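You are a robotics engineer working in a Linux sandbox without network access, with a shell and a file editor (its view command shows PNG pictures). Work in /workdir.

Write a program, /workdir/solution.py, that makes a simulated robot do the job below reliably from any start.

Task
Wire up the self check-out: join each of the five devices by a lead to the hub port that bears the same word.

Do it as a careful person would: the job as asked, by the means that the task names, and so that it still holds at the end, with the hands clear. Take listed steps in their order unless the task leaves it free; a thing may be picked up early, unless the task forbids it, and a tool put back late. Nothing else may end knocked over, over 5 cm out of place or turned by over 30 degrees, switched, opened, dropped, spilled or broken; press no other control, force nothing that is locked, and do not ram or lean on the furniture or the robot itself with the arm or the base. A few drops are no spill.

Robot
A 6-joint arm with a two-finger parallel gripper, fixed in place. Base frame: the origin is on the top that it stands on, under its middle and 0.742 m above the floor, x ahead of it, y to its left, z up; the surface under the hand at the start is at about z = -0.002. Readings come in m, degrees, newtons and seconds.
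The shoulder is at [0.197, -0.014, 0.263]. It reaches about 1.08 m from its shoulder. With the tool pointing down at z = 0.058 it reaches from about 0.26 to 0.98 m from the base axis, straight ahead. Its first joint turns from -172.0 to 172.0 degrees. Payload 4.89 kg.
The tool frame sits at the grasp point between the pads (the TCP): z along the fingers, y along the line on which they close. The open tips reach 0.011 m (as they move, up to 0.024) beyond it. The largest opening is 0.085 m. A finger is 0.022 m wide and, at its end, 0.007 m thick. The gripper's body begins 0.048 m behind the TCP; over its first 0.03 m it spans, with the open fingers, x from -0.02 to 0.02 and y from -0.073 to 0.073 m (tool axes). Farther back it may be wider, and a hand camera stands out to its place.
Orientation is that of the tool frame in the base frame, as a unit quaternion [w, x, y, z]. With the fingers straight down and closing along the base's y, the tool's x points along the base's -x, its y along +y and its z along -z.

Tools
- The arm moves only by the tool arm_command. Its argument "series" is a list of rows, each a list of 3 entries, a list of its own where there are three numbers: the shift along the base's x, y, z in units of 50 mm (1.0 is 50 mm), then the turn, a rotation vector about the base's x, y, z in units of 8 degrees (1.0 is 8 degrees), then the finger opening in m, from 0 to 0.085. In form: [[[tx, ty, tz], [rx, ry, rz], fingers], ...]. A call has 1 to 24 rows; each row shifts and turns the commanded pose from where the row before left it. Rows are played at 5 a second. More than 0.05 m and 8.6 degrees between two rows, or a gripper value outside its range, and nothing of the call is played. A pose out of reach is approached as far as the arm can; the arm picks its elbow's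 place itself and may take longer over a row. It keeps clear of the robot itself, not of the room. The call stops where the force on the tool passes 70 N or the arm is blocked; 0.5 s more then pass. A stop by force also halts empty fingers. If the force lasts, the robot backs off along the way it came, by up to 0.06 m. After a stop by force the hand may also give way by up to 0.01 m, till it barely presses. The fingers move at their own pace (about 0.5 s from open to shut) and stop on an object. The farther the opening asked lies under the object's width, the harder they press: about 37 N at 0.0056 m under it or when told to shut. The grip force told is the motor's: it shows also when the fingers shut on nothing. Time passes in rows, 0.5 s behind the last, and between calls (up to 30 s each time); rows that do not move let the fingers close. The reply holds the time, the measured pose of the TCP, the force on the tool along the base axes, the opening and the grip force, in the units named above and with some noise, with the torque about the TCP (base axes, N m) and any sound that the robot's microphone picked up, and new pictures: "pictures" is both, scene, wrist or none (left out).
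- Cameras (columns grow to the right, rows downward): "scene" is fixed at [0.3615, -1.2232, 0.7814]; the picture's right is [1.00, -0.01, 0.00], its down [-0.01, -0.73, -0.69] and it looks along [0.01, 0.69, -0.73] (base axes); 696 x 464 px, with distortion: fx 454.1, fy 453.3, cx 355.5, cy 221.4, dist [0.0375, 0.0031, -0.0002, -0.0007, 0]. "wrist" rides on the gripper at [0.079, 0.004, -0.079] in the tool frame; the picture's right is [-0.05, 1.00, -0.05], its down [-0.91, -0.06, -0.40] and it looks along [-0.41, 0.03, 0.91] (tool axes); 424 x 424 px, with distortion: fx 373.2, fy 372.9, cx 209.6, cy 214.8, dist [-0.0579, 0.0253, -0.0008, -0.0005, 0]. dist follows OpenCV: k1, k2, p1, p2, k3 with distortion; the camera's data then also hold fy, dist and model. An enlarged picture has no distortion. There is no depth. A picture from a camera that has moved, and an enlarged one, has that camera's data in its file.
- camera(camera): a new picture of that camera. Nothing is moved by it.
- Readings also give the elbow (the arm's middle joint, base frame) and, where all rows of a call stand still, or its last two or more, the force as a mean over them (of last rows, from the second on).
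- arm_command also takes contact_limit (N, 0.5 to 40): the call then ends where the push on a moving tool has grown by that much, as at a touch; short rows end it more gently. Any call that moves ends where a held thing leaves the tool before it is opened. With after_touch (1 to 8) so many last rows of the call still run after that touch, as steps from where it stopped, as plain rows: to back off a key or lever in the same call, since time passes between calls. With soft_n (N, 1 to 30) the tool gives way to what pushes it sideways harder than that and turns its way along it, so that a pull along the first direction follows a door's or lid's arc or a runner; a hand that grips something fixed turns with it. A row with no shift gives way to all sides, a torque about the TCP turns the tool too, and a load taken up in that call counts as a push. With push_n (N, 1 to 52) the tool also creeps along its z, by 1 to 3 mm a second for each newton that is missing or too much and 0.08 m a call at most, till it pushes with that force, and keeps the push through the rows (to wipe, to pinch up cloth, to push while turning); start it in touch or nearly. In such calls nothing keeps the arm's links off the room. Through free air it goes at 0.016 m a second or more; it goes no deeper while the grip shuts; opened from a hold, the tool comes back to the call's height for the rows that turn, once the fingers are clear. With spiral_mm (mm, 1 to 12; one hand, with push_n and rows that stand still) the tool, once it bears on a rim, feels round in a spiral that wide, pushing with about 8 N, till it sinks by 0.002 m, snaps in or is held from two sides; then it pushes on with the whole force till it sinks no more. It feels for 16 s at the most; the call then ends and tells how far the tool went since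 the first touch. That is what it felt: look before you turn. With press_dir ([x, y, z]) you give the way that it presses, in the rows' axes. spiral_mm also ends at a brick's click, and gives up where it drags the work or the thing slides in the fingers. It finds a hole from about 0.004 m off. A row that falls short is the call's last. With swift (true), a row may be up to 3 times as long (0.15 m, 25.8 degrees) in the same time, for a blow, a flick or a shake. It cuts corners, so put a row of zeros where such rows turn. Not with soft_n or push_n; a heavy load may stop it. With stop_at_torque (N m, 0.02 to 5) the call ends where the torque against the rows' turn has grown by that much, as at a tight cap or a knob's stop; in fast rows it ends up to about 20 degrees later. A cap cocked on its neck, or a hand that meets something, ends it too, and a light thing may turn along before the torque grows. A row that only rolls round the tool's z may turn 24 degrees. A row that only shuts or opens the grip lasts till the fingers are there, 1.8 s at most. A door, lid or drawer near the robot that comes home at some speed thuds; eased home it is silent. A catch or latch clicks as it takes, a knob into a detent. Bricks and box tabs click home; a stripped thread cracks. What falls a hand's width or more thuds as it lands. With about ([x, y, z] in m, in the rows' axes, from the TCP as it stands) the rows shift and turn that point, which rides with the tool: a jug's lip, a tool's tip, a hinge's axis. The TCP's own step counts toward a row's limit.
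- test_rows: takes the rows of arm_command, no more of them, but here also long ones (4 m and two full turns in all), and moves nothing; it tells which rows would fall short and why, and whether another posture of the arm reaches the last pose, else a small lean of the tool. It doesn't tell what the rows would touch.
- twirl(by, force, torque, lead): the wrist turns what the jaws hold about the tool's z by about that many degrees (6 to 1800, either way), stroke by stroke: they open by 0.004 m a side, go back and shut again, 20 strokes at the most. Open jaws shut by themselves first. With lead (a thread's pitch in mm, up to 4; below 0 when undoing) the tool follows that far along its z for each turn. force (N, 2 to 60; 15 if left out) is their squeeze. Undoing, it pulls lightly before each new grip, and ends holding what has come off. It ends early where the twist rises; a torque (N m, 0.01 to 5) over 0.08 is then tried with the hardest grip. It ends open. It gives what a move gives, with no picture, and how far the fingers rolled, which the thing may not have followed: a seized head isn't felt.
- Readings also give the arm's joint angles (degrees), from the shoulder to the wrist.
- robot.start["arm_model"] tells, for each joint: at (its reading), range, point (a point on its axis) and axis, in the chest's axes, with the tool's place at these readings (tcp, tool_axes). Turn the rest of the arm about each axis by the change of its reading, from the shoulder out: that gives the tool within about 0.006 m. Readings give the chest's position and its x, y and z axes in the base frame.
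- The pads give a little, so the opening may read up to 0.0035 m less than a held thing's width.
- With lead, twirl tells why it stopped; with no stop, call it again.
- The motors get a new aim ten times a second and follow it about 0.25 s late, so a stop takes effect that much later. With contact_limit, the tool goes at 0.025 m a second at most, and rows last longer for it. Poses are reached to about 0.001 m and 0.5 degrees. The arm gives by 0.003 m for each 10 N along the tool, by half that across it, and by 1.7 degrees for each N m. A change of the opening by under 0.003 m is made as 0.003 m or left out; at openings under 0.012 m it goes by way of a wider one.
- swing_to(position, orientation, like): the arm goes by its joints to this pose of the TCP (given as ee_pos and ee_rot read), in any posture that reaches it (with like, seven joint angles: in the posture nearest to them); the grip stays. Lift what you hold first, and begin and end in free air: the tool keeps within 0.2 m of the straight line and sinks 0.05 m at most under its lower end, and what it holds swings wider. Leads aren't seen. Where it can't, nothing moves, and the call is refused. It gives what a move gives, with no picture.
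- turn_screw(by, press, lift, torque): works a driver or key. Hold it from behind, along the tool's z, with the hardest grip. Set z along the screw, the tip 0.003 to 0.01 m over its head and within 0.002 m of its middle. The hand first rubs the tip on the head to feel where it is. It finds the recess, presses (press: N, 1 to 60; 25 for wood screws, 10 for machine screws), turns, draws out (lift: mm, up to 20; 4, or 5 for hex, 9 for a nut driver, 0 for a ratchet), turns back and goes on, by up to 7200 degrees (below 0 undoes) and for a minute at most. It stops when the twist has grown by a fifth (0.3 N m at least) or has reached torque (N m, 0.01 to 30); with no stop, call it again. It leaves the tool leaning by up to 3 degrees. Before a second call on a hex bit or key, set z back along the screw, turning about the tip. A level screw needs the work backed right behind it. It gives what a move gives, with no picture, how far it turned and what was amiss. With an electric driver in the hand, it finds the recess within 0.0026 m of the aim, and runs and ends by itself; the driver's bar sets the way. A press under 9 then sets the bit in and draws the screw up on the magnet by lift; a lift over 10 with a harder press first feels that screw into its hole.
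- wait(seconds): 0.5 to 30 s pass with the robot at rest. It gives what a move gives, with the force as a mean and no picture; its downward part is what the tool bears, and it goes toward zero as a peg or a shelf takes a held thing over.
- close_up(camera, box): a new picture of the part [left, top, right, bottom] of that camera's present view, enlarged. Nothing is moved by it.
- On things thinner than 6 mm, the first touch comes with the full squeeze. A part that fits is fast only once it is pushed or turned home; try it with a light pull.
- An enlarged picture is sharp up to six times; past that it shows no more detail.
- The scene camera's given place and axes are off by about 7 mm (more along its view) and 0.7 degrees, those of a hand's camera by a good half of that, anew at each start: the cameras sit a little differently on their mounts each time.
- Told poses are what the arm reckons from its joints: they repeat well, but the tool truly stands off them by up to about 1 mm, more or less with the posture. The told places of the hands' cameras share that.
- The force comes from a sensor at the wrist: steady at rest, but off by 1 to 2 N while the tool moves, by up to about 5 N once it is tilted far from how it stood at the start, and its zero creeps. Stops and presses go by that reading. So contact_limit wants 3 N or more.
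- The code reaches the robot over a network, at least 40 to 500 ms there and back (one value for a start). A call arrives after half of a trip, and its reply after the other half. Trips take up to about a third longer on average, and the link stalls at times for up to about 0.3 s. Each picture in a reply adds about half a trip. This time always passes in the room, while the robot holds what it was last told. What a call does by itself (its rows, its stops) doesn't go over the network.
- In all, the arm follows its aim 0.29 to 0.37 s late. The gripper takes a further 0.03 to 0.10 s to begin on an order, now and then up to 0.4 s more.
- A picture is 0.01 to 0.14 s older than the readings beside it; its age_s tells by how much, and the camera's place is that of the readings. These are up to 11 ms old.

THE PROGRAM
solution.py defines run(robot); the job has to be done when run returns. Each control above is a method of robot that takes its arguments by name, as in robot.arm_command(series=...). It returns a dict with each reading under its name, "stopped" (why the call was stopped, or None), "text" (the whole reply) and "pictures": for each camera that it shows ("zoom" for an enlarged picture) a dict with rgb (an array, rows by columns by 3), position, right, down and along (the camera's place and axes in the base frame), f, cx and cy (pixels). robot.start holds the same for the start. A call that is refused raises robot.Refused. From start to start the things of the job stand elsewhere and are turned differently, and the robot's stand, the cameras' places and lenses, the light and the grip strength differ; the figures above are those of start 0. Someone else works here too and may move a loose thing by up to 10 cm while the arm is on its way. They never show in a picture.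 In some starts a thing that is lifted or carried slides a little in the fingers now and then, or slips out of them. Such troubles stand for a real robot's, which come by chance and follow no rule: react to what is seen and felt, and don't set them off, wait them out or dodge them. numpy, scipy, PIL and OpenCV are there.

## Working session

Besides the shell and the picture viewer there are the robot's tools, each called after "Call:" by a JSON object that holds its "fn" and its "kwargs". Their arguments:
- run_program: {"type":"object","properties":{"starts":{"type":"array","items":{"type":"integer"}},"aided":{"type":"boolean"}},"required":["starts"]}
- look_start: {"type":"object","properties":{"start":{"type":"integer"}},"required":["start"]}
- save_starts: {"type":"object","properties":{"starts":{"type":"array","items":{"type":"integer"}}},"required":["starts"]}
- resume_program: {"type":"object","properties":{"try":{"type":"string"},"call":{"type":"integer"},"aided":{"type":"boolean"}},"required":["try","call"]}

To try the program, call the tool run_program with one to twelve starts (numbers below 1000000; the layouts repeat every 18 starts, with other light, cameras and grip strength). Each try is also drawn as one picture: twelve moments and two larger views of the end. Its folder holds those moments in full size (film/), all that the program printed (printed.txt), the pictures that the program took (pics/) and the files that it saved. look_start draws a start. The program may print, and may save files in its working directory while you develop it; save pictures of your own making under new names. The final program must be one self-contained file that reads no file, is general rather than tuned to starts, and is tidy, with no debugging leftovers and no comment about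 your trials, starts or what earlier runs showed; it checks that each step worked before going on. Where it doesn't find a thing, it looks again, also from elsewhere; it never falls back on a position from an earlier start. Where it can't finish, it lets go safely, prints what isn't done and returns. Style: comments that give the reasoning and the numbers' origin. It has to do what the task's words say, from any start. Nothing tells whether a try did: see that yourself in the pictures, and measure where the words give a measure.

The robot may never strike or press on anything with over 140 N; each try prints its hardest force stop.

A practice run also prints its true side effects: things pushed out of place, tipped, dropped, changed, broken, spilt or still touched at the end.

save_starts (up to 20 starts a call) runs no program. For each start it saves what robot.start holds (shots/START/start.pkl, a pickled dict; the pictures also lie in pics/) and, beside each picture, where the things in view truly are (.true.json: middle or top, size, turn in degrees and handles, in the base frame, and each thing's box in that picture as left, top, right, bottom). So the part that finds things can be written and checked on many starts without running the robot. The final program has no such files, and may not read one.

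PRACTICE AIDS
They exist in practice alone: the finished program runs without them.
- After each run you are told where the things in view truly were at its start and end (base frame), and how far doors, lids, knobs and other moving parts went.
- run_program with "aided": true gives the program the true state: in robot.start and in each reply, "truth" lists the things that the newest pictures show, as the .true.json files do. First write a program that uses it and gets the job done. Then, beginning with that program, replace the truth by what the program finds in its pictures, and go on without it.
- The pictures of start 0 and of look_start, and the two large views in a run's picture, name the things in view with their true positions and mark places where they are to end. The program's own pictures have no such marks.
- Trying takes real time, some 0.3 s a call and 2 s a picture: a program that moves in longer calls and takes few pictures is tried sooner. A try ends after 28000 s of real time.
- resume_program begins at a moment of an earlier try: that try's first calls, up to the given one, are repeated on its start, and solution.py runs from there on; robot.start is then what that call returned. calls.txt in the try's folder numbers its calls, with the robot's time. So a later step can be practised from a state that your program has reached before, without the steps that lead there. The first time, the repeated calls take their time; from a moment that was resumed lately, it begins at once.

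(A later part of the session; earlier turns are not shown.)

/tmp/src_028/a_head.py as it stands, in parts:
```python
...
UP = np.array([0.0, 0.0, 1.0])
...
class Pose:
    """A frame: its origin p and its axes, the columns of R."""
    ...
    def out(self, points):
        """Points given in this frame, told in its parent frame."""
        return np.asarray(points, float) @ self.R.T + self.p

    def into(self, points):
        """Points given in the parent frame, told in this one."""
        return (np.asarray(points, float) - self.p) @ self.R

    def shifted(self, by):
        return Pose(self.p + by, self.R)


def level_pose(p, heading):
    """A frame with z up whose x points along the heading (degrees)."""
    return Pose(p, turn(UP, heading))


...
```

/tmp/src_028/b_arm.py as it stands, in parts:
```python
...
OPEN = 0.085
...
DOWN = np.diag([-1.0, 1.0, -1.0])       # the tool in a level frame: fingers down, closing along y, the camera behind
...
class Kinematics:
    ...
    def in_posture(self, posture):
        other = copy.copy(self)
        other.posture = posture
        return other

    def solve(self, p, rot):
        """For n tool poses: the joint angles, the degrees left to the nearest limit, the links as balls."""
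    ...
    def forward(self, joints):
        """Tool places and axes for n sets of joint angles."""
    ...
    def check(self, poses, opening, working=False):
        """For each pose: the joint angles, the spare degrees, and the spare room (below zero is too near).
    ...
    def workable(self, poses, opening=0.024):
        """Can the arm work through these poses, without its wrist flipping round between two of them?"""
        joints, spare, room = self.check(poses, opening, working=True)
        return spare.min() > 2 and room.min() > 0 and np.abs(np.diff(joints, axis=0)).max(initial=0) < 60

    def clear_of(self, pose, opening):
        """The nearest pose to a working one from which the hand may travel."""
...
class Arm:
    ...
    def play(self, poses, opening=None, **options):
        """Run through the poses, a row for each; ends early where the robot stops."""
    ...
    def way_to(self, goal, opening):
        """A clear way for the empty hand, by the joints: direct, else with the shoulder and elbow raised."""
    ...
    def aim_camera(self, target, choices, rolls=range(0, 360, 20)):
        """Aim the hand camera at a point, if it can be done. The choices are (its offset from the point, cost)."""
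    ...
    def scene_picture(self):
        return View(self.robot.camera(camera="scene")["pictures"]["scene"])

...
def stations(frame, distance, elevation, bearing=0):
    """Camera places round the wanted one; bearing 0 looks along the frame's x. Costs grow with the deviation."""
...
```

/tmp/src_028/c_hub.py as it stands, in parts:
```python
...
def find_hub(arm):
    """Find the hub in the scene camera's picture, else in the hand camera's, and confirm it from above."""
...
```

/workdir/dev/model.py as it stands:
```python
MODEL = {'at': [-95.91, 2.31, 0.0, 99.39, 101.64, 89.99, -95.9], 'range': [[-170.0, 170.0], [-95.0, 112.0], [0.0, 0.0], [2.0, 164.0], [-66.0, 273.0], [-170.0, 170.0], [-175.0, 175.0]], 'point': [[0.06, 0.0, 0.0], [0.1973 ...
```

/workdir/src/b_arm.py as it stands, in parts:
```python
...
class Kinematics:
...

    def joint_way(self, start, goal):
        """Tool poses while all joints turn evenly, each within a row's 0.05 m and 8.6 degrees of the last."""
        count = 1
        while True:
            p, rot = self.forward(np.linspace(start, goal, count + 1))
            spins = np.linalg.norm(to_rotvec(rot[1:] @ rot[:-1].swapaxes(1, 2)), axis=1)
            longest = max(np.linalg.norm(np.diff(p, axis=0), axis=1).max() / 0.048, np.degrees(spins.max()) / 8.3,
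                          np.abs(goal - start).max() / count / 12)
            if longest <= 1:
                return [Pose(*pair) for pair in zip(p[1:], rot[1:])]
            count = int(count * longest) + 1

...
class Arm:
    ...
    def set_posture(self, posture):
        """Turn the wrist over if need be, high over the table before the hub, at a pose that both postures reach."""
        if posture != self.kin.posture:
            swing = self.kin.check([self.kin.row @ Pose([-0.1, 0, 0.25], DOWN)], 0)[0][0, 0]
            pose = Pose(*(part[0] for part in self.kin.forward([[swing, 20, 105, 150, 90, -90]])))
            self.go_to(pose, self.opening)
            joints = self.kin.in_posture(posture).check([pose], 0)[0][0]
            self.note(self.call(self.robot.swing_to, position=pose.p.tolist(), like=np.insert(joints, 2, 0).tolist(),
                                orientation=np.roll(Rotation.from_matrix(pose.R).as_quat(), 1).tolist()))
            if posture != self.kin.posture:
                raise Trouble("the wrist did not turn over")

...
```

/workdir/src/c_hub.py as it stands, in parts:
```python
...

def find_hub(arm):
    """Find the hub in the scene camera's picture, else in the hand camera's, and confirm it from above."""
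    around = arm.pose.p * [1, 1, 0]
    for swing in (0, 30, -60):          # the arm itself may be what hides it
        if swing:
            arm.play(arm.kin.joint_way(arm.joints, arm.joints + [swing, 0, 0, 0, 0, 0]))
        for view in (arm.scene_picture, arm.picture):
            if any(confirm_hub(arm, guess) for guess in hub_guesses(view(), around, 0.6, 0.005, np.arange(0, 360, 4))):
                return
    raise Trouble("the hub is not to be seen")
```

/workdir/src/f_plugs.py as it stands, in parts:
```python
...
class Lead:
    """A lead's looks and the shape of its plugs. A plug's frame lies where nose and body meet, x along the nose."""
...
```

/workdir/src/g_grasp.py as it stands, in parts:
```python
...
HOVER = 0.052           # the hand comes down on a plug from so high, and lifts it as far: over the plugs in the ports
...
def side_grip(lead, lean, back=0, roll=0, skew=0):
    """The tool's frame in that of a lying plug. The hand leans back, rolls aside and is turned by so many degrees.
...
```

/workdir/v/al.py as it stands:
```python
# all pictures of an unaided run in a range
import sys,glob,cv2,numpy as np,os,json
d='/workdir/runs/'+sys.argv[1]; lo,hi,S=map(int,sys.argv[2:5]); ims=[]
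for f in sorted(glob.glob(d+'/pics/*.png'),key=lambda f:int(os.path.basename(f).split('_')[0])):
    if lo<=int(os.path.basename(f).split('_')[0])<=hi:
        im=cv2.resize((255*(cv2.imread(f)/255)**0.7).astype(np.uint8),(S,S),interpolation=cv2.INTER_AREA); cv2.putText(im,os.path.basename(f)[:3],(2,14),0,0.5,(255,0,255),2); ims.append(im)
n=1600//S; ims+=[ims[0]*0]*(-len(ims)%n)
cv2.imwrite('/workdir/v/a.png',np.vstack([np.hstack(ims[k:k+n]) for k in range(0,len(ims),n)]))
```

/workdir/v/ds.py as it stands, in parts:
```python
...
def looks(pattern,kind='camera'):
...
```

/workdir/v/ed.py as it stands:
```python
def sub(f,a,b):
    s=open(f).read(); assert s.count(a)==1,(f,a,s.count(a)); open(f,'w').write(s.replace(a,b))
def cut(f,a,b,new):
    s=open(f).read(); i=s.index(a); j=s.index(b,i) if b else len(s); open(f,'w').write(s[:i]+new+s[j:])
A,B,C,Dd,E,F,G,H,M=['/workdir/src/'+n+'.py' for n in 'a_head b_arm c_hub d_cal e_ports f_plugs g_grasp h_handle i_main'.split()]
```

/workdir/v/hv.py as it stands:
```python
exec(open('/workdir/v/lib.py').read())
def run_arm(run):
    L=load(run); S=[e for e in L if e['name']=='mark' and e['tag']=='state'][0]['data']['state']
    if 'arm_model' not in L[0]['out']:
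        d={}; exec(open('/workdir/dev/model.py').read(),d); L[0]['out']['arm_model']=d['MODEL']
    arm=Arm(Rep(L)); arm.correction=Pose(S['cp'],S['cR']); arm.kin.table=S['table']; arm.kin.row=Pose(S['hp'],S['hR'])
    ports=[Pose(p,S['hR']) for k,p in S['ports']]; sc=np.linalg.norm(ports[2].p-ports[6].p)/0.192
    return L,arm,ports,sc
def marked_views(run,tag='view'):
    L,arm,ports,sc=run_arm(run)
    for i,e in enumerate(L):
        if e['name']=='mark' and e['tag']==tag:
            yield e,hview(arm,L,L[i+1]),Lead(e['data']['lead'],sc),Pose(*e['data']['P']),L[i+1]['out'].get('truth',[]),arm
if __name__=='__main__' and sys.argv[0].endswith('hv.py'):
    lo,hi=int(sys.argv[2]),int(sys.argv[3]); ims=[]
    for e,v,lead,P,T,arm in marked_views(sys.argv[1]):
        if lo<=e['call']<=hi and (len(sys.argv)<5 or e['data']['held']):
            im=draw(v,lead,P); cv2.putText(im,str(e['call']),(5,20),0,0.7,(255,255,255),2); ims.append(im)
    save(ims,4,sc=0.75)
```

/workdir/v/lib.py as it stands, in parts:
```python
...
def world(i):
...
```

```bash
cd /workdir && python3 - <<'EOF'
exec(open('v/ed.py').read())
cut(C,'def find_hub(arm):','        for view in (arm.scene_picture','''def find_hub(arm):
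    """Find the hub in the scene camera's picture, else in the hand camera's, and confirm it from above.

    Both the hand and the scene camera point roughly at the work, so it is sought round the place midway.
    """
    camera = arm.scene_picture().pose
    around = (arm.pose.p + camera.out([0, 0, -camera.p[2] / camera.R[2, 2]])) * [0.5, 0.5, 0]
    for aside in (0, 30, -30):
        if aside:       # the arm may be what hides it, and swings aside drawn in to 0.4 m, as the room is not known yet
            arm.play(arm.kin.joint_way(arm.joints, arm.kin.drawn_in(arm.kin.swing_toward(around) + aside, -90)))
''')
sub(B,'''    def joint_way(self, start, goal):''','''    def swing_toward(self, point):
        return self.solve(point[None], DOWN[None])[0][0, 0]

    def drawn_in(self, swing, roll):
        """Joint angles with the forearm level, high over the table, and the fingers down."""
        lift = -15 if self.posture > 0 else 15      # either way the hand is about 0.4 m from the base's axis
        return np.array([swing, lift, 90 - lift, 90 * self.posture, 90 * self.posture, roll])

    def joint_way(self, start, goal):''')
sub(B,'''            swing = self.kin.check([self.kin.row @ Pose([-0.1, 0, 0.25], DOWN)], 0)[0][0, 0]
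''','''            swing = self.kin.swing_toward(self.kin.row.out([-0.1, 0, 0]))
''')
EOF
cat > v/w1.py <<'EOF'
exec(open('/workdir/v/hv.py').read())
import json
from multiprocessing import Pool
def one(i):
    L,arm,ports,sc,T=world(i); kin=arm.kin; row=kin.row; rng=np.random.default_rng(i); out=[]
    if i==3:
        for po in (1,-1): k=kin.in_posture(po); j=k.drawn_in(-60,-90); p,R=k.forward([j]); print(po,p,np.hypot(*p[0,:2]),R[0,:,2],k.check([Pose(p[0],R[0])],OPEN))
    lead=Lead('yellow',sc); looks=[]; H={1:[],-1:[]}
    def fake(goal,opening): arm.pose=goal; arm.joints=kin.check([goal],0)[0][0]; looks.append(goal)
    arm.go_to=fake; side=-np.sign(row.into(np.zeros(3))[1])*-1
    for _ in range(25):
        arm.aim_camera(row.out([rng.uniform(-.25,0),side*rng.uniform(0.1,.55),0]),stations(row,*[(0.24,85,0),(0.33,85,0),(0.25,50,0),(.3,65,180),(.26,50,90)][rng.integers(5)]))
    for po in (1,-1):
        k=kin.in_posture(po)
        while len(H[po])<25:
            P=(row@level_pose([rng.uniform(-.2,-.02),side*rng.uniform(-.1,.5),0.006],rng.uniform(-70,70))@side_grip(lead,rng.uniform(-20,45),0,0,180*(rng.random()<.2)))
            if k.workable([P,P.shifted(HOVER*UP)]): H[po].append(k.clear_of(P.shifted(HOVER*UP),.025))
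    sw=kin.swing_toward(row.out([-.1,0,0])); home=Pose(*(x[0] for x in kin.forward([[sw,20,105,150,90,-90]])))
    for name,po,pairs in (('look-hover',1,[(a,b,.02) for a in looks for b in H[1][:12]]),('hover-look',1,[(b,a,OPEN) for a in looks[:8] for b in H[1]]),('look-home',1,[(a,home,OPEN) for a in looks]),('home-in',-1,[(home,b,.02) for b in H[-1]]),('in-home',-1,[(b,home,.027) for b in H[-1]])):
        kin.posture=po; bad=0; t=time.time()
        for a,b,o in pairs:
            arm.pose=a
            try: arm.way_to(b,o)
            except OutOfReach: bad+=1
        out.append('%s %d/%d (%.0fs)'%(name,bad,len(pairs),time.time()-t))
    return i,out
with Pool(2) as p:
    for o in p.map(one,(3,9,6,13,12,15)): print(*o)
EOF
python3 v/w1.py; python3 v/al.py 031_start18003 140 200 160
```

```text
1 [[ 0.367 -0.264  0.431]] 0.45218026348029683 [-0.  0. -1.] (array([[-60., -15., 105.,  90.,  90., -90.]]), array([59.]), array([0.08]))
-1 [[ 0.377 -0.281  0.431]] 0.47044608615190137 [ 0. -0. -1.] (array([[-60.,  15.,  75., -90., -90., -90.]]), array([-24.]), array([0.052]))
3 ['look-hover 0/300 (1s)', 'hover-look 0/200 (1s)', 'look-home 0/25 (0s)', 'home-in 0/25 (0s)', 'in-home 0/25 (0s)']
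9 ['look-hover 4/300 (2s)', 'hover-look 2/200 (2s)', 'look-home 0/25 (0s)', 'home-in 0/25 (0s)', 'in-home 0/25 (0s)']
6 ['look-hover 11/300 (2s)', 'hover-look 18/200 (2s)', 'look-home 0/25 (0s)', 'home-in 0/25 (0s)', 'in-home 0/25 (0s)']
13 ['look-hover 3/300 (2s)', 'hover-look 3/200 (2s)', 'look-home 0/25 (0s)', 'home-in 0/25 (0s)', 'in-home 0/25 (0s)']
12 ['look-hover 4/300 (3s)', 'hover-look 15/200 (2s)', 'look-home 1/25 (0s)', 'home-in 0/25 (0s)', 'in-home 0/25 (0s)']
15 ['look-hover 0/300 (2s)', 'hover-look 0/200 (1s)', 'look-home 0/25 (0s)', 'home-in 0/25 (0s)', 'in-home 0/25 (0s)']
```

```bash
cd /workdir && wc -l src/*.py && cat src/a_head.py src/b_arm.py
```

```text
  140 src/a_head.py
  348 src/b_arm.py
   92 src/c_hub.py
   88 src/d_cal.py
  169 src/e_ports.py
  271 src/f_plugs.py
  274 src/g_grasp.py
  234 src/h_handle.py
  229 src/i_main.py
 1845 total
"""Wire up the self check-out: join each of the five devices to the hub port that bears the same word.

1. Find the hub, and calibrate the hand camera and the table's height on the wood grain.
2. Measure the ten ports by crossing lines of sight, and pair them by their kind and the word over them.
3. Find the plugs by colour and outline. Take each where it lies, or first lay it down at a better place,
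   and push it into its port by feel till it snaps home.
4. Look at every port. What is not home is pressed home, or is done again in the next round.

Lengths are in metres, angles in degrees and forces in newtons, unless told otherwise. The sizes of the hand, the hub,
the ports and the plugs are nominal ones, from the robot's description or measured in pictures. All places are
found anew with the cameras.
"""
import copy
import functools
import itertools
from collections import namedtuple

import cv2
import numpy as np
from scipy import ndimage, optimize, spatial
from scipy.spatial.transform import Rotation

UP = np.array([0.0, 0.0, 1.0])
MM = 0.001


# ---------------------------------------------------------------- geometry

def unit(v):
    v = np.asarray(v, float)
    return v / np.linalg.norm(v, axis=-1, keepdims=True)


def turn(axis, degrees):
    """Rotation matrix of so many degrees about an axis."""
    return Rotation.from_rotvec(unit(axis) * np.radians(degrees)).as_matrix()


def from_rotvec(v):
    return Rotation.from_rotvec(v).as_matrix()


def to_rotvec(rot):
    return Rotation.from_matrix(rot).as_rotvec()


def angle_between(a, b):
    return np.degrees(np.arccos(np.clip(unit(a) @ unit(b), -1, 1)))


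class Pose:
    """A frame: its origin p and its axes, the columns of R."""

    def __init__(self, p=(0, 0, 0), rot=np.eye(3)):
        self.p, self.R = np.array(p, float), np.array(rot, float)

    def __matmul__(self, other):
        return Pose(self.p + self.R @ other.p, self.R @ other.R)

    def inverse(self):
        return Pose(-self.R.T @ self.p, self.R.T)

    def out(self, points):
        """Points given in this frame, told in its parent frame."""
        return np.asarray(points, float) @ self.R.T + self.p

    def into(self, points):
        """Points given in the parent frame, told in this one."""
        return (np.asarray(points, float) - self.p) @ self.R

    def shifted(self, by):
        return Pose(self.p + by, self.R)


def level_pose(p, heading):
    """A frame with z up whose x points along the heading (degrees)."""
    return Pose(p, turn(UP, heading))


def heading_of(direction):
    return np.degrees(np.arctan2(direction[1], direction[0]))


def pose_of(reply):
    w, x, y, z = reply["ee_rot"]
    return Pose(reply["ee_pos"], Rotation.from_quat([x, y, z, w]).as_matrix())


def grid(frame, first, second, axes=(0, 1)):
    """Base-frame points of a grid laid along two axes of a frame."""
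    return (frame.p + np.asarray(first)[:, None, None] * frame.R[:, axes[0]]
            + np.asarray(second)[None, :, None] * frame.R[:, axes[1]])


class View:
    """A picture with the camera that took it."""

    def __init__(self, picture, correction=Pose()):
        self.rgb = picture["rgb"].astype(np.float32)
        self.focal = np.array([picture["f"], picture.get("fy", picture["f"])])
        self.centre = np.array([picture["cx"], picture["cy"]])
        self.dist = np.array(picture.get("dist", np.zeros(5)), float)
        axes = np.column_stack([picture[k] for k in ("right", "down", "along")])
        self.told = Pose(picture["position"], Rotation.from_matrix(axes).as_matrix())
        self.pose = self.told @ correction
        self.fingers = np.zeros(self.rgb.shape[:2], np.uint8)

    def project(self, points):
        """Pixels (column, row) of points; far outside for those not in front of the lens."""
        local = self.pose.into(points)
        depth = np.maximum(local[..., 2], 1e-6)
        x, y = local[..., 0] / depth, local[..., 1] / depth
        k1, k2, p1, p2, k3 = self.dist
        r2 = np.minimum(x * x + y * y, 1.2)     # the lens model holds inside the picture only
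        gain = 1 + r2 * (k1 + r2 * (k2 + r2 * k3))
        x, y = np.clip(x, -9, 9), np.clip(y, -9, 9)
        bent = np.stack([x * gain + 2 * p1 * x * y + p2 * (r2 + 2 * x * x),
                         y * gain + 2 * p2 * x * y + p1 * (r2 + 2 * y * y)], -1)
        return bent * self.focal + self.centre

    def local_rays(self, pixels):
        """Unit directions of pixels in the camera's own frame."""
        flat = (np.reshape(pixels, (-1, 1, 2)) - self.centre) / self.focal
        flat = cv2.undistortPoints(flat, np.eye(3), self.dist)[:, 0]
        return unit(np.column_stack([flat, np.ones(len(flat))]))

    def shows(self, points, margin=0):
        pixels = self.project(points)
        size = np.array(self.rgb.shape[1::-1])
        return np.all((pixels >= margin) & (pixels <= size - 1 - margin), -1)

    def sees(self, points):
        """Which of a 2-D array of points are in the picture and not where the fingers are."""
        return self.shows(points, 3) & (self.sample(points, self.fingers) == 0)

    def sample(self, points, image=None):
        """The picture (or an image made from it) at a 2-D array of points."""
        return cv2.remap(self.rgb if image is None else image,
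                         self.project(points).astype(np.float32), None,
                         cv2.INTER_LINEAR, borderMode=cv2.BORDER_REPLICATE)


# ---------------------------------------------------------------- the arm

OPEN = 0.085
TIP = 0.024             # how far the nearly shut fingers reach beyond the TCP
LEAD_ROOM = 0.04        # the empty hand travels at least this far over the table, clear of the leads
PAD_HALF = 0.011        # half a finger's width
PLATE = ((-0.14, -0.215, -1), (0.153, 0.14, 0.105))      # corners of the block that the robot stands on
DOWN = np.diag([-1.0, 1.0, -1.0])       # the tool in a level frame: fingers down, closing along y, the camera behind


class Trouble(Exception):
    """A step did not work."""


class OutOfReach(Trouble):
    """The arm cannot get to a pose. It has touched nothing."""


def box_distance(points, low, high):
    """Distance of points from an axis-parallel box, below zero inside it."""
    beyond = np.maximum(np.asarray(low) - points, points - np.asarray(high))
    return np.linalg.norm(np.maximum(beyond, 0), axis=-1) + np.minimum(beyond.max(-1), 0)


def device_boxes(right, left):
    """Boxes that hold any of the devices: one for the housing, one for aerials or paper farther back."""
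    return [((0, right, -1), (0.2, left, 0.1)), ((0.045, right + 0.015, -1), (0.2, left - 0.015, 0.17))]


def hand_outline(opening):
    """Balls (x, y, z, radius in the tool frame) at the hand's corners. The pads may come 4 mm nearer than the rest."""
    gap = opening / 2
    corners = [(PAD_HALF, gap + 0.007, TIP, -0.004), (0.014, gap + 0.028, -0.018, 0), (0.02, gap + 0.01, -0.035, 0),
               (0.008, 0.068, -0.065, 0.005)]
    balls = [(a * x, b * y, z, r) for x, y, z, r in corners for a in (-1, 1) for b in (-1, 1)]
    balls += [(-0.054, y, z, 0) for y in (-0.018, 0.018) for z in (-0.083, -0.122)]
    return np.array(balls + [(0.086, 0, -0.097, 0.025), (0, 0, -0.125, 0.04), (0, 0, -0.18, 0.042)])


class Kinematics:
    """Closed-form joint angles of the arm, elbow up, and its clearance.

    The wrist has two postures: it sets the hand off from the forearm's end outward (1) or inward (-1).
    """

    def __init__(self, start):
        model = start["arm_model"]
        point = np.array(model["point"]) + start["chest position"]
        across = np.array(model["axis"][1])
        self.pivot = point[0]
        self.upper_side, self.fore_side, self.wrist_side = (point[[1, 3, 5]] - point[0]) @ across
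        self.upper = np.linalg.norm(np.cross(point[3] - point[1], across))
        self.fore = np.linalg.norm(point[4] - point[3])
        self.wrist, self.hand = np.abs(np.array(model["axis"][5:]) @ np.subtract(model["tcp"], model["point"][5]))
        self.ranges = np.delete(np.array(model["range"]), 2, 0)
        self.posture = 1
        self.table = 0.0
        self.row = None         # frame at the foot of the housings' fronts: x into them, y along them to the left
        self.housings = device_boxes(-0.55, 0.55)

    def in_posture(self, posture):
        other = copy.copy(self)
        other.posture = posture
        return other

    def solve(self, p, rot):
        """For n tool poses: the joint angles, the degrees left to the nearest limit, the links as balls."""
        z = rot[:, :, 2]
        centre = p - self.hand * z - self.pivot
        radius = np.hypot(centre[:, 0], centre[:, 1])
        swing = np.arctan2(centre[:, 1], centre[:, 0]) - np.arcsin(np.minimum(self.wrist_side / radius, 1))
        ahead = np.stack([np.cos(swing), np.sin(swing), 0 * swing], -1)
        across = np.cross(UP, ahead)
        sideways = np.sum(z * across, -1)
        outward = unit(np.cross(z, across))
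        axis = self.posture * outward
        end = centre - self.wrist * axis
        out, high = np.sum(end * ahead, -1), end[:, 2]
        cosine = (out ** 2 + high ** 2 - self.upper ** 2 - self.fore ** 2) / (2 * self.upper * self.fore)
        bend = np.arccos(np.clip(cosine, -1, 1))
        lift = np.arctan2(out, high) - np.arctan2(self.fore * np.sin(bend), self.upper + self.fore * np.cos(bend))
        nod = lift + bend + np.arctan2(outward[:, 2], np.sum(outward * ahead, -1)) - np.pi * (self.posture < 0)
        roll = np.arctan2(np.sum(rot[:, :, 1] * axis, -1), -np.sum(rot[:, :, 0] * axis, -1))
        joints = np.degrees(np.stack([swing, lift, bend, nod, self.posture * np.arccos(sideways), roll], -1))
        spare = np.minimum(joints - self.ranges[:, 0], self.ranges[:, 1] - joints).min(-1)
        # Near its three singular postures the arm follows badly: those count as limits too.
        spare = np.min([spare, joints[:, 2] - 12, 70 - np.abs(np.abs(joints[:, 4]) - 90),
                        (radius - self.wrist_side - 0.03) * 500], 0)

        elbow = self.upper * (np.sin(lift)[:, None] * ahead + np.cos(lift)[:, None] * UP)
        forearm_end = end + (self.fore_side - self.wrist_side) * across
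        forearm_start = elbow + self.fore_side * across
        upper_arm = [self.upper_side * across + k * elbow for k in np.linspace(0, 1, 7)]
        forearm = [forearm_start + k * (forearm_end - forearm_start) for k in np.linspace(0, 1, 7)]
        return joints, spare, np.stack(upper_arm + forearm + [end, centre], 1) + self.pivot

    def forward(self, joints):
        """Tool places and axes for n sets of joint angles."""
        swing, lift, bend, nod, tilt, roll = np.radians(joints).T[..., None]
        ahead = np.hstack([np.cos(swing), np.sin(swing), 0 * swing])
        across = np.cross(UP, ahead)

        def leaning(angle):
            return np.sin(angle) * ahead + np.cos(angle) * UP
        axis = leaning(lift + bend - nod + np.pi / 2)
        z = np.sin(tilt) * np.cross(across, axis) + np.cos(tilt) * across
        x = -np.cos(roll) * axis - np.sin(roll) * np.cross(z, axis)
        p = (self.pivot + self.wrist_side * across + self.upper * leaning(lift) + self.fore * leaning(lift + bend)
             + self.wrist * axis + self.hand * z)
        return p, np.stack([x, np.cross(z, x), z], -1)

    def swing_toward(self, point):
        return self.solve(point[None], DOWN[None])[0][0, 0]

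    def drawn_in(self, swing, roll):
        """Joint angles with the forearm level, high over the table, and the fingers down."""
        lift = -15 if self.posture > 0 else 15      # either way the hand is about 0.4 m from the base's axis
        return np.array([swing, lift, 90 - lift, 90 * self.posture, 90 * self.posture, roll])

    def joint_way(self, start, goal):
        """Tool poses while all joints turn evenly, each within a row's 0.05 m and 8.6 degrees of the last."""
        count = 1
        while True:
            p, rot = self.forward(np.linspace(start, goal, count + 1))
            spins = np.linalg.norm(to_rotvec(rot[1:] @ rot[:-1].swapaxes(1, 2)), axis=1)
            longest = max(np.linalg.norm(np.diff(p, axis=0), axis=1).max() / 0.048, np.degrees(spins.max()) / 8.3,
                          np.abs(goal - start).max() / count / 12)
            if longest <= 1:
                return [Pose(*pair) for pair in zip(p[1:], rot[1:])]
            count = int(count * longest) + 1

    def check(self, poses, opening, working=False):
        """For each pose: the joint angles, the spare degrees, and the spare room (below zero is too near).

        A travelling hand keeps 20 mm from the room and stays over the leads. A working one may come within 4 mm.
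        """
        p, rot = np.array([pose.p for pose in poses]), np.array([pose.R for pose in poses])
        joints, spare, links = self.solve(p, rot)
        outline = hand_outline(opening)
        hand = p[:, None] + np.einsum("nij,kj->nki", rot, outline[:, :3])
        balls = np.concatenate([hand, links[:, 7:]], 1)

        room = [balls[..., 2] - self.table - (0 if working else LEAD_ROOM)]
        if self.row is not None:
            local = self.row.into(balls)
            room += [box_distance(local, *box) for box in self.housings] + [0.27 - local[..., 0]]     # and the wall
        room = np.min(room, 0) - np.concatenate([outline[:, 3], [0.065] * 9]) - (0.004 if working else 0.02)

        # The robot's own parts, as large as test_rows shows that it takes them, and 8 mm more.
        stand = np.min([box_distance(balls, *PLATE),
                        np.linalg.norm(balls[..., :2] - (-0.1, -0.146), axis=-1) - 0.035,       # the post on the plate
                        box_distance(balls, self.pivot - 0.2 * UP, self.pivot) - 0.07], 0)      # the arm's foot
        stand -= np.concatenate([outline[:, 3], [0.077] * 7, [0.06] * 2])
        limbs = np.linalg.norm(hand[:, :, None] - links[:, None, :14], axis=-1)
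        limbs -= outline[:, 3, None] + np.repeat([0.085, 0.043], 7)
        return joints, spare, np.min([room.min(1), stand.min(1) - 0.008, limbs.min((1, 2)) - 0.008], 0)

    def workable(self, poses, opening=0.024):
        """Can the arm work through these poses, without its wrist flipping round between two of them?"""
        joints, spare, room = self.check(poses, opening, working=True)
        return spare.min() > 2 and room.min() > 0 and np.abs(np.diff(joints, axis=0)).max(initial=0) < 60

    def clear_of(self, pose, opening):
        """The nearest pose to a working one from which the hand may travel."""
        shifts = sorted(itertools.product((0, -0.02, -0.04), (0, -0.03, 0.03), (0, 0.02, 0.04, 0.07, 0.1, 0.14)),
                        key=np.linalg.norm)
        poses = [pose.shifted(self.row.R @ by) for by in shifts]
        _, spare, room = self.check(poses, opening)
        return poses[np.argmax(np.minimum(room, 0) + np.minimum(spare - 2, 0))]


def straight(start, goal, step=0.04, degrees=7.5):
    """Poses along the straight way, without the start."""
    spin = to_rotvec(goal.R @ start.R.T)
    count = int(max(np.linalg.norm(goal.p - start.p) / step, np.degrees(np.linalg.norm(spin)) / degrees)) + 1
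    parts = np.arange(1, count + 1)[:, None] / count
    return [Pose(p, rot @ start.R) for p, rot in zip(start.p + parts * (goal.p - start.p), from_rotvec(parts * spin))]


def through(poses, **pace):
    """Poses along straight ways from the first pose through the others."""
    return [pose for a, b in zip(poses, poses[1:]) for pose in straight(a, b, **pace)]


class Arm:
    """Moves the robot and takes its pictures."""

    def __init__(self, robot):
        self.robot = robot
        self.kin = Kinematics(robot.start)
        self.snaps = 0
        self.note(robot.start)
        self.opening = min(self.width, OPEN)
        self.correction = Pose()
        self.lens = View(robot.camera(camera="wrist")["pictures"]["wrist"])
        self.told_mount = self.pose.inverse() @ self.lens.told

    def note(self, reply):
        self.pose = pose_of(reply)
        self.force = np.array(reply["ft_force"])
        self.width = reply["grip_width"]
        self.snaps += "snap" in reply.get("text", "").partition("heard:")[2]
        self.joints = np.delete(np.array(reply["joint angles"]), 2)     # the third of the seven told is fixed
        self.kin.posture = np.sign(self.joints[4])
        return reply

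    def call(self, control, **arguments):
        try:
            return control(**arguments)
        except self.robot.Refused as refusal:
            raise Trouble(f"the robot refuses a call: {refusal}") from refusal

    @property
    def mount(self):
        return self.told_mount @ self.correction

    def play(self, poses, opening=None, **options):
        """Run through the poses, a row for each; ends early where the robot stops."""
        self.opening = self.opening if opening is None else opening
        rows = [[((b.p - a.p) / 0.05).tolist(), (np.degrees(to_rotvec(b.R @ a.R.T)) / 8).tolist(), float(self.opening)]
                for a, b in zip([self.pose] + poses, poses)]
        for first in range(0, len(rows), 24):
            reply = self.note(self.call(self.robot.arm_command, series=rows[first:first + 24], **options))
            if reply["stopped"]:
                break
        return reply

    def line(self, goal, step=0.04, **options):
        return self.play(straight(self.pose, goal, step), **options)

    def shift(self, by, step=0.04, **options):
        return self.line(self.pose.shifted(by), step, **options)

    def grip(self, opening):
        return self.play([self.pose], opening)

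    def resting_force(self):
        self.play([self.pose] * 2)
        return self.force

    def settle_at(self, goal):
        """Take out the millimetre by which a long move misses."""
        for _ in range(2):
            if (np.linalg.norm(goal.p - self.pose.p) > 0.25 * MM
                    or np.degrees(np.linalg.norm(to_rotvec(goal.R @ self.pose.R.T))) > 0.25):
                self.line(goal)

    def way_to(self, goal, opening):
        """A clear way for the empty hand, by the joints: direct, else with the shoulder and elbow raised."""
        (here, there), _, at_ends = self.kin.check([self.pose, goal], opening)
        for shoulder, elbow in ((0, 0), (4, 0), (4, 8), (12, 0), (0, 20), (12, 15), (-10, 35), (25, 10), (10, 40)):
            raised = np.array([0, -shoulder, -elbow, -shoulder - elbow, 0, 0])
            for stops in ([here, (here + there) / 2 + raised, there], [here, here + raised, there + raised, there]):
                way = [pose for pair in zip(stops, stops[1:]) for pose in self.kin.joint_way(*pair)]
                if self.kin.check(way, opening)[2].min() > np.clip(at_ends.min(), -0.004, 0.003) - 0.003:
                    return way
        raise OutOfReach("no clear way")

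    def go_to(self, goal, opening):
        """Travel with the empty hand. Out of tight places and into them it goes straight and slowly."""
        wider = max(opening, self.opening)
        start, end = self.kin.clear_of(self.pose, wider), self.kin.clear_of(goal, opening)
        if np.any(start.p != self.pose.p):
            self.line(start, 0.02)
        way = self.way_to(end, opening) + [end]         # the row that stands still lets the arm come to rest
        if np.any(end.p != goal.p):
            way += straight(end, goal, 0.015) + [goal]
        if self.play(way, opening)["stopped"]:
            raise Trouble("the arm met something on its way")
        if np.linalg.norm(self.pose.p - goal.p) > 0.006:
            raise OutOfReach("the arm fell short")

    def set_posture(self, posture):
        """Turn the wrist over if need be, high over the table before the hub, at a pose that both postures reach."""
        if posture != self.kin.posture:
            swing = self.kin.swing_toward(self.kin.row.out([-0.1, 0, 0]))
            pose = Pose(*(part[0] for part in self.kin.forward([[swing, 20, 105, 150, 90, -90]])))
            self.go_to(pose, self.opening)
            joints = self.kin.in_posture(posture).check([pose], 0)[0][0]
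            self.note(self.call(self.robot.swing_to, position=pose.p.tolist(), like=np.insert(joints, 2, 0).tolist(),
                                orientation=np.roll(Rotation.from_matrix(pose.R).as_quat(), 1).tolist()))
            if posture != self.kin.posture:
                raise Trouble("the wrist did not turn over")

    def aim_camera(self, target, choices, rolls=range(0, 360, 20)):
        """Aim the hand camera at a point, if it can be done. The choices are (its offset from the point, cost)."""
        poses, costs = [], []
        hand = self.mount.inverse()
        spins = [Pose(rot=turn(UP, roll)) @ hand for roll in rolls]
        for offset, cost in choices:
            along = -unit(offset)
            right = unit(np.cross(self.kin.row.R[:, 0] + 0.5 * UP, along))
            camera = Pose(target + offset, np.column_stack([right, np.cross(along, right), along]))
            poses += [camera @ spin for spin in spins]
            costs += [cost] * len(spins)
        joints, spare, clearance = self.kin.check(poses, OPEN)
        travel = np.abs(joints - self.joints)
        costs = np.array(costs) + (travel.max(1) + travel.mean(1)) / 200
        downward = np.array([pose.R[2, 2] < -0.3 for pose in poses])
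        usable = np.flatnonzero((spare > 4) & (clearance > 0) & downward)
        for index in usable[np.argsort(costs[usable])][:8]:
            try:
                self.go_to(poses[index], OPEN)
                return True
            except OutOfReach:
                continue
        return False

    def scene_picture(self):
        return View(self.robot.camera(camera="scene")["pictures"]["scene"])

    def hand_view(self, picture):
        """A picture of the hand camera, with the fingers marked in it."""
        view = View(picture, self.correction)
        tip = np.interp(self.width, (0.02, 0.05, OPEN), (TIP, 0.021, 0.011))
        for side in (-1, 1):
            corners = [(x, side * (self.width / 2 + y), z) for x in (-PAD_HALF, PAD_HALF)
                       for y, z in ((0, tip), (0.007, tip), (0.013, tip - 0.006), (0, -0.03), (0.03, -0.02))]
            cv2.fillConvexPoly(view.fingers, cv2.convexHull(view.project(self.pose.out(corners)).astype(np.int32)), 255)
        view.fingers = ndimage.maximum_filter(view.fingers, 2 * int(view.focal[0] / 200) + 1)       # 0.6 mm more
        return view

    def picture(self):
        return self.hand_view(self.robot.camera(camera="wrist")["pictures"]["wrist"])

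    def close_up(self, target, width):
        """An enlarged picture of about so many metres round a point."""
        self.lens.pose = self.pose @ self.mount
        size = self.lens.rgb.shape[0]
        half = int(np.clip(self.lens.focal[0] * width / 2 / self.lens.pose.into(target)[2], size / 12, size / 2))
        u, v = np.clip(self.lens.project(target), half, size - half).astype(int).tolist()
        reply = self.call(self.robot.close_up, camera="wrist", box=[u - half, v - half, u + half, v + half])
        return self.hand_view(reply["pictures"]["zoom"])


def stations(frame, distance, elevation, bearing=0):
    """Camera places round the wanted one; bearing 0 looks along the frame's x. Costs grow with the deviation."""
    def offset(rise, side):
        return frame.R @ turn(UP, side) @ [-np.cos(np.radians(rise)), 0, np.sin(np.radians(rise))]
    wanted = offset(elevation, bearing)
    found = []
    for rise, side, stretch in itertools.product((-30, -20, -10, 0, 10, 20), (0, -15, 15, -30, 30, -60, 60, -90, 90),
                                                 (1, 0.8, 1.25, 1.6)):
        direction = offset(elevation + rise, bearing + side)
        found.append((direction * distance * stretch, angle_between(direction, wanted) / 15 + 2 * abs(stretch - 1)))
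    return found
```

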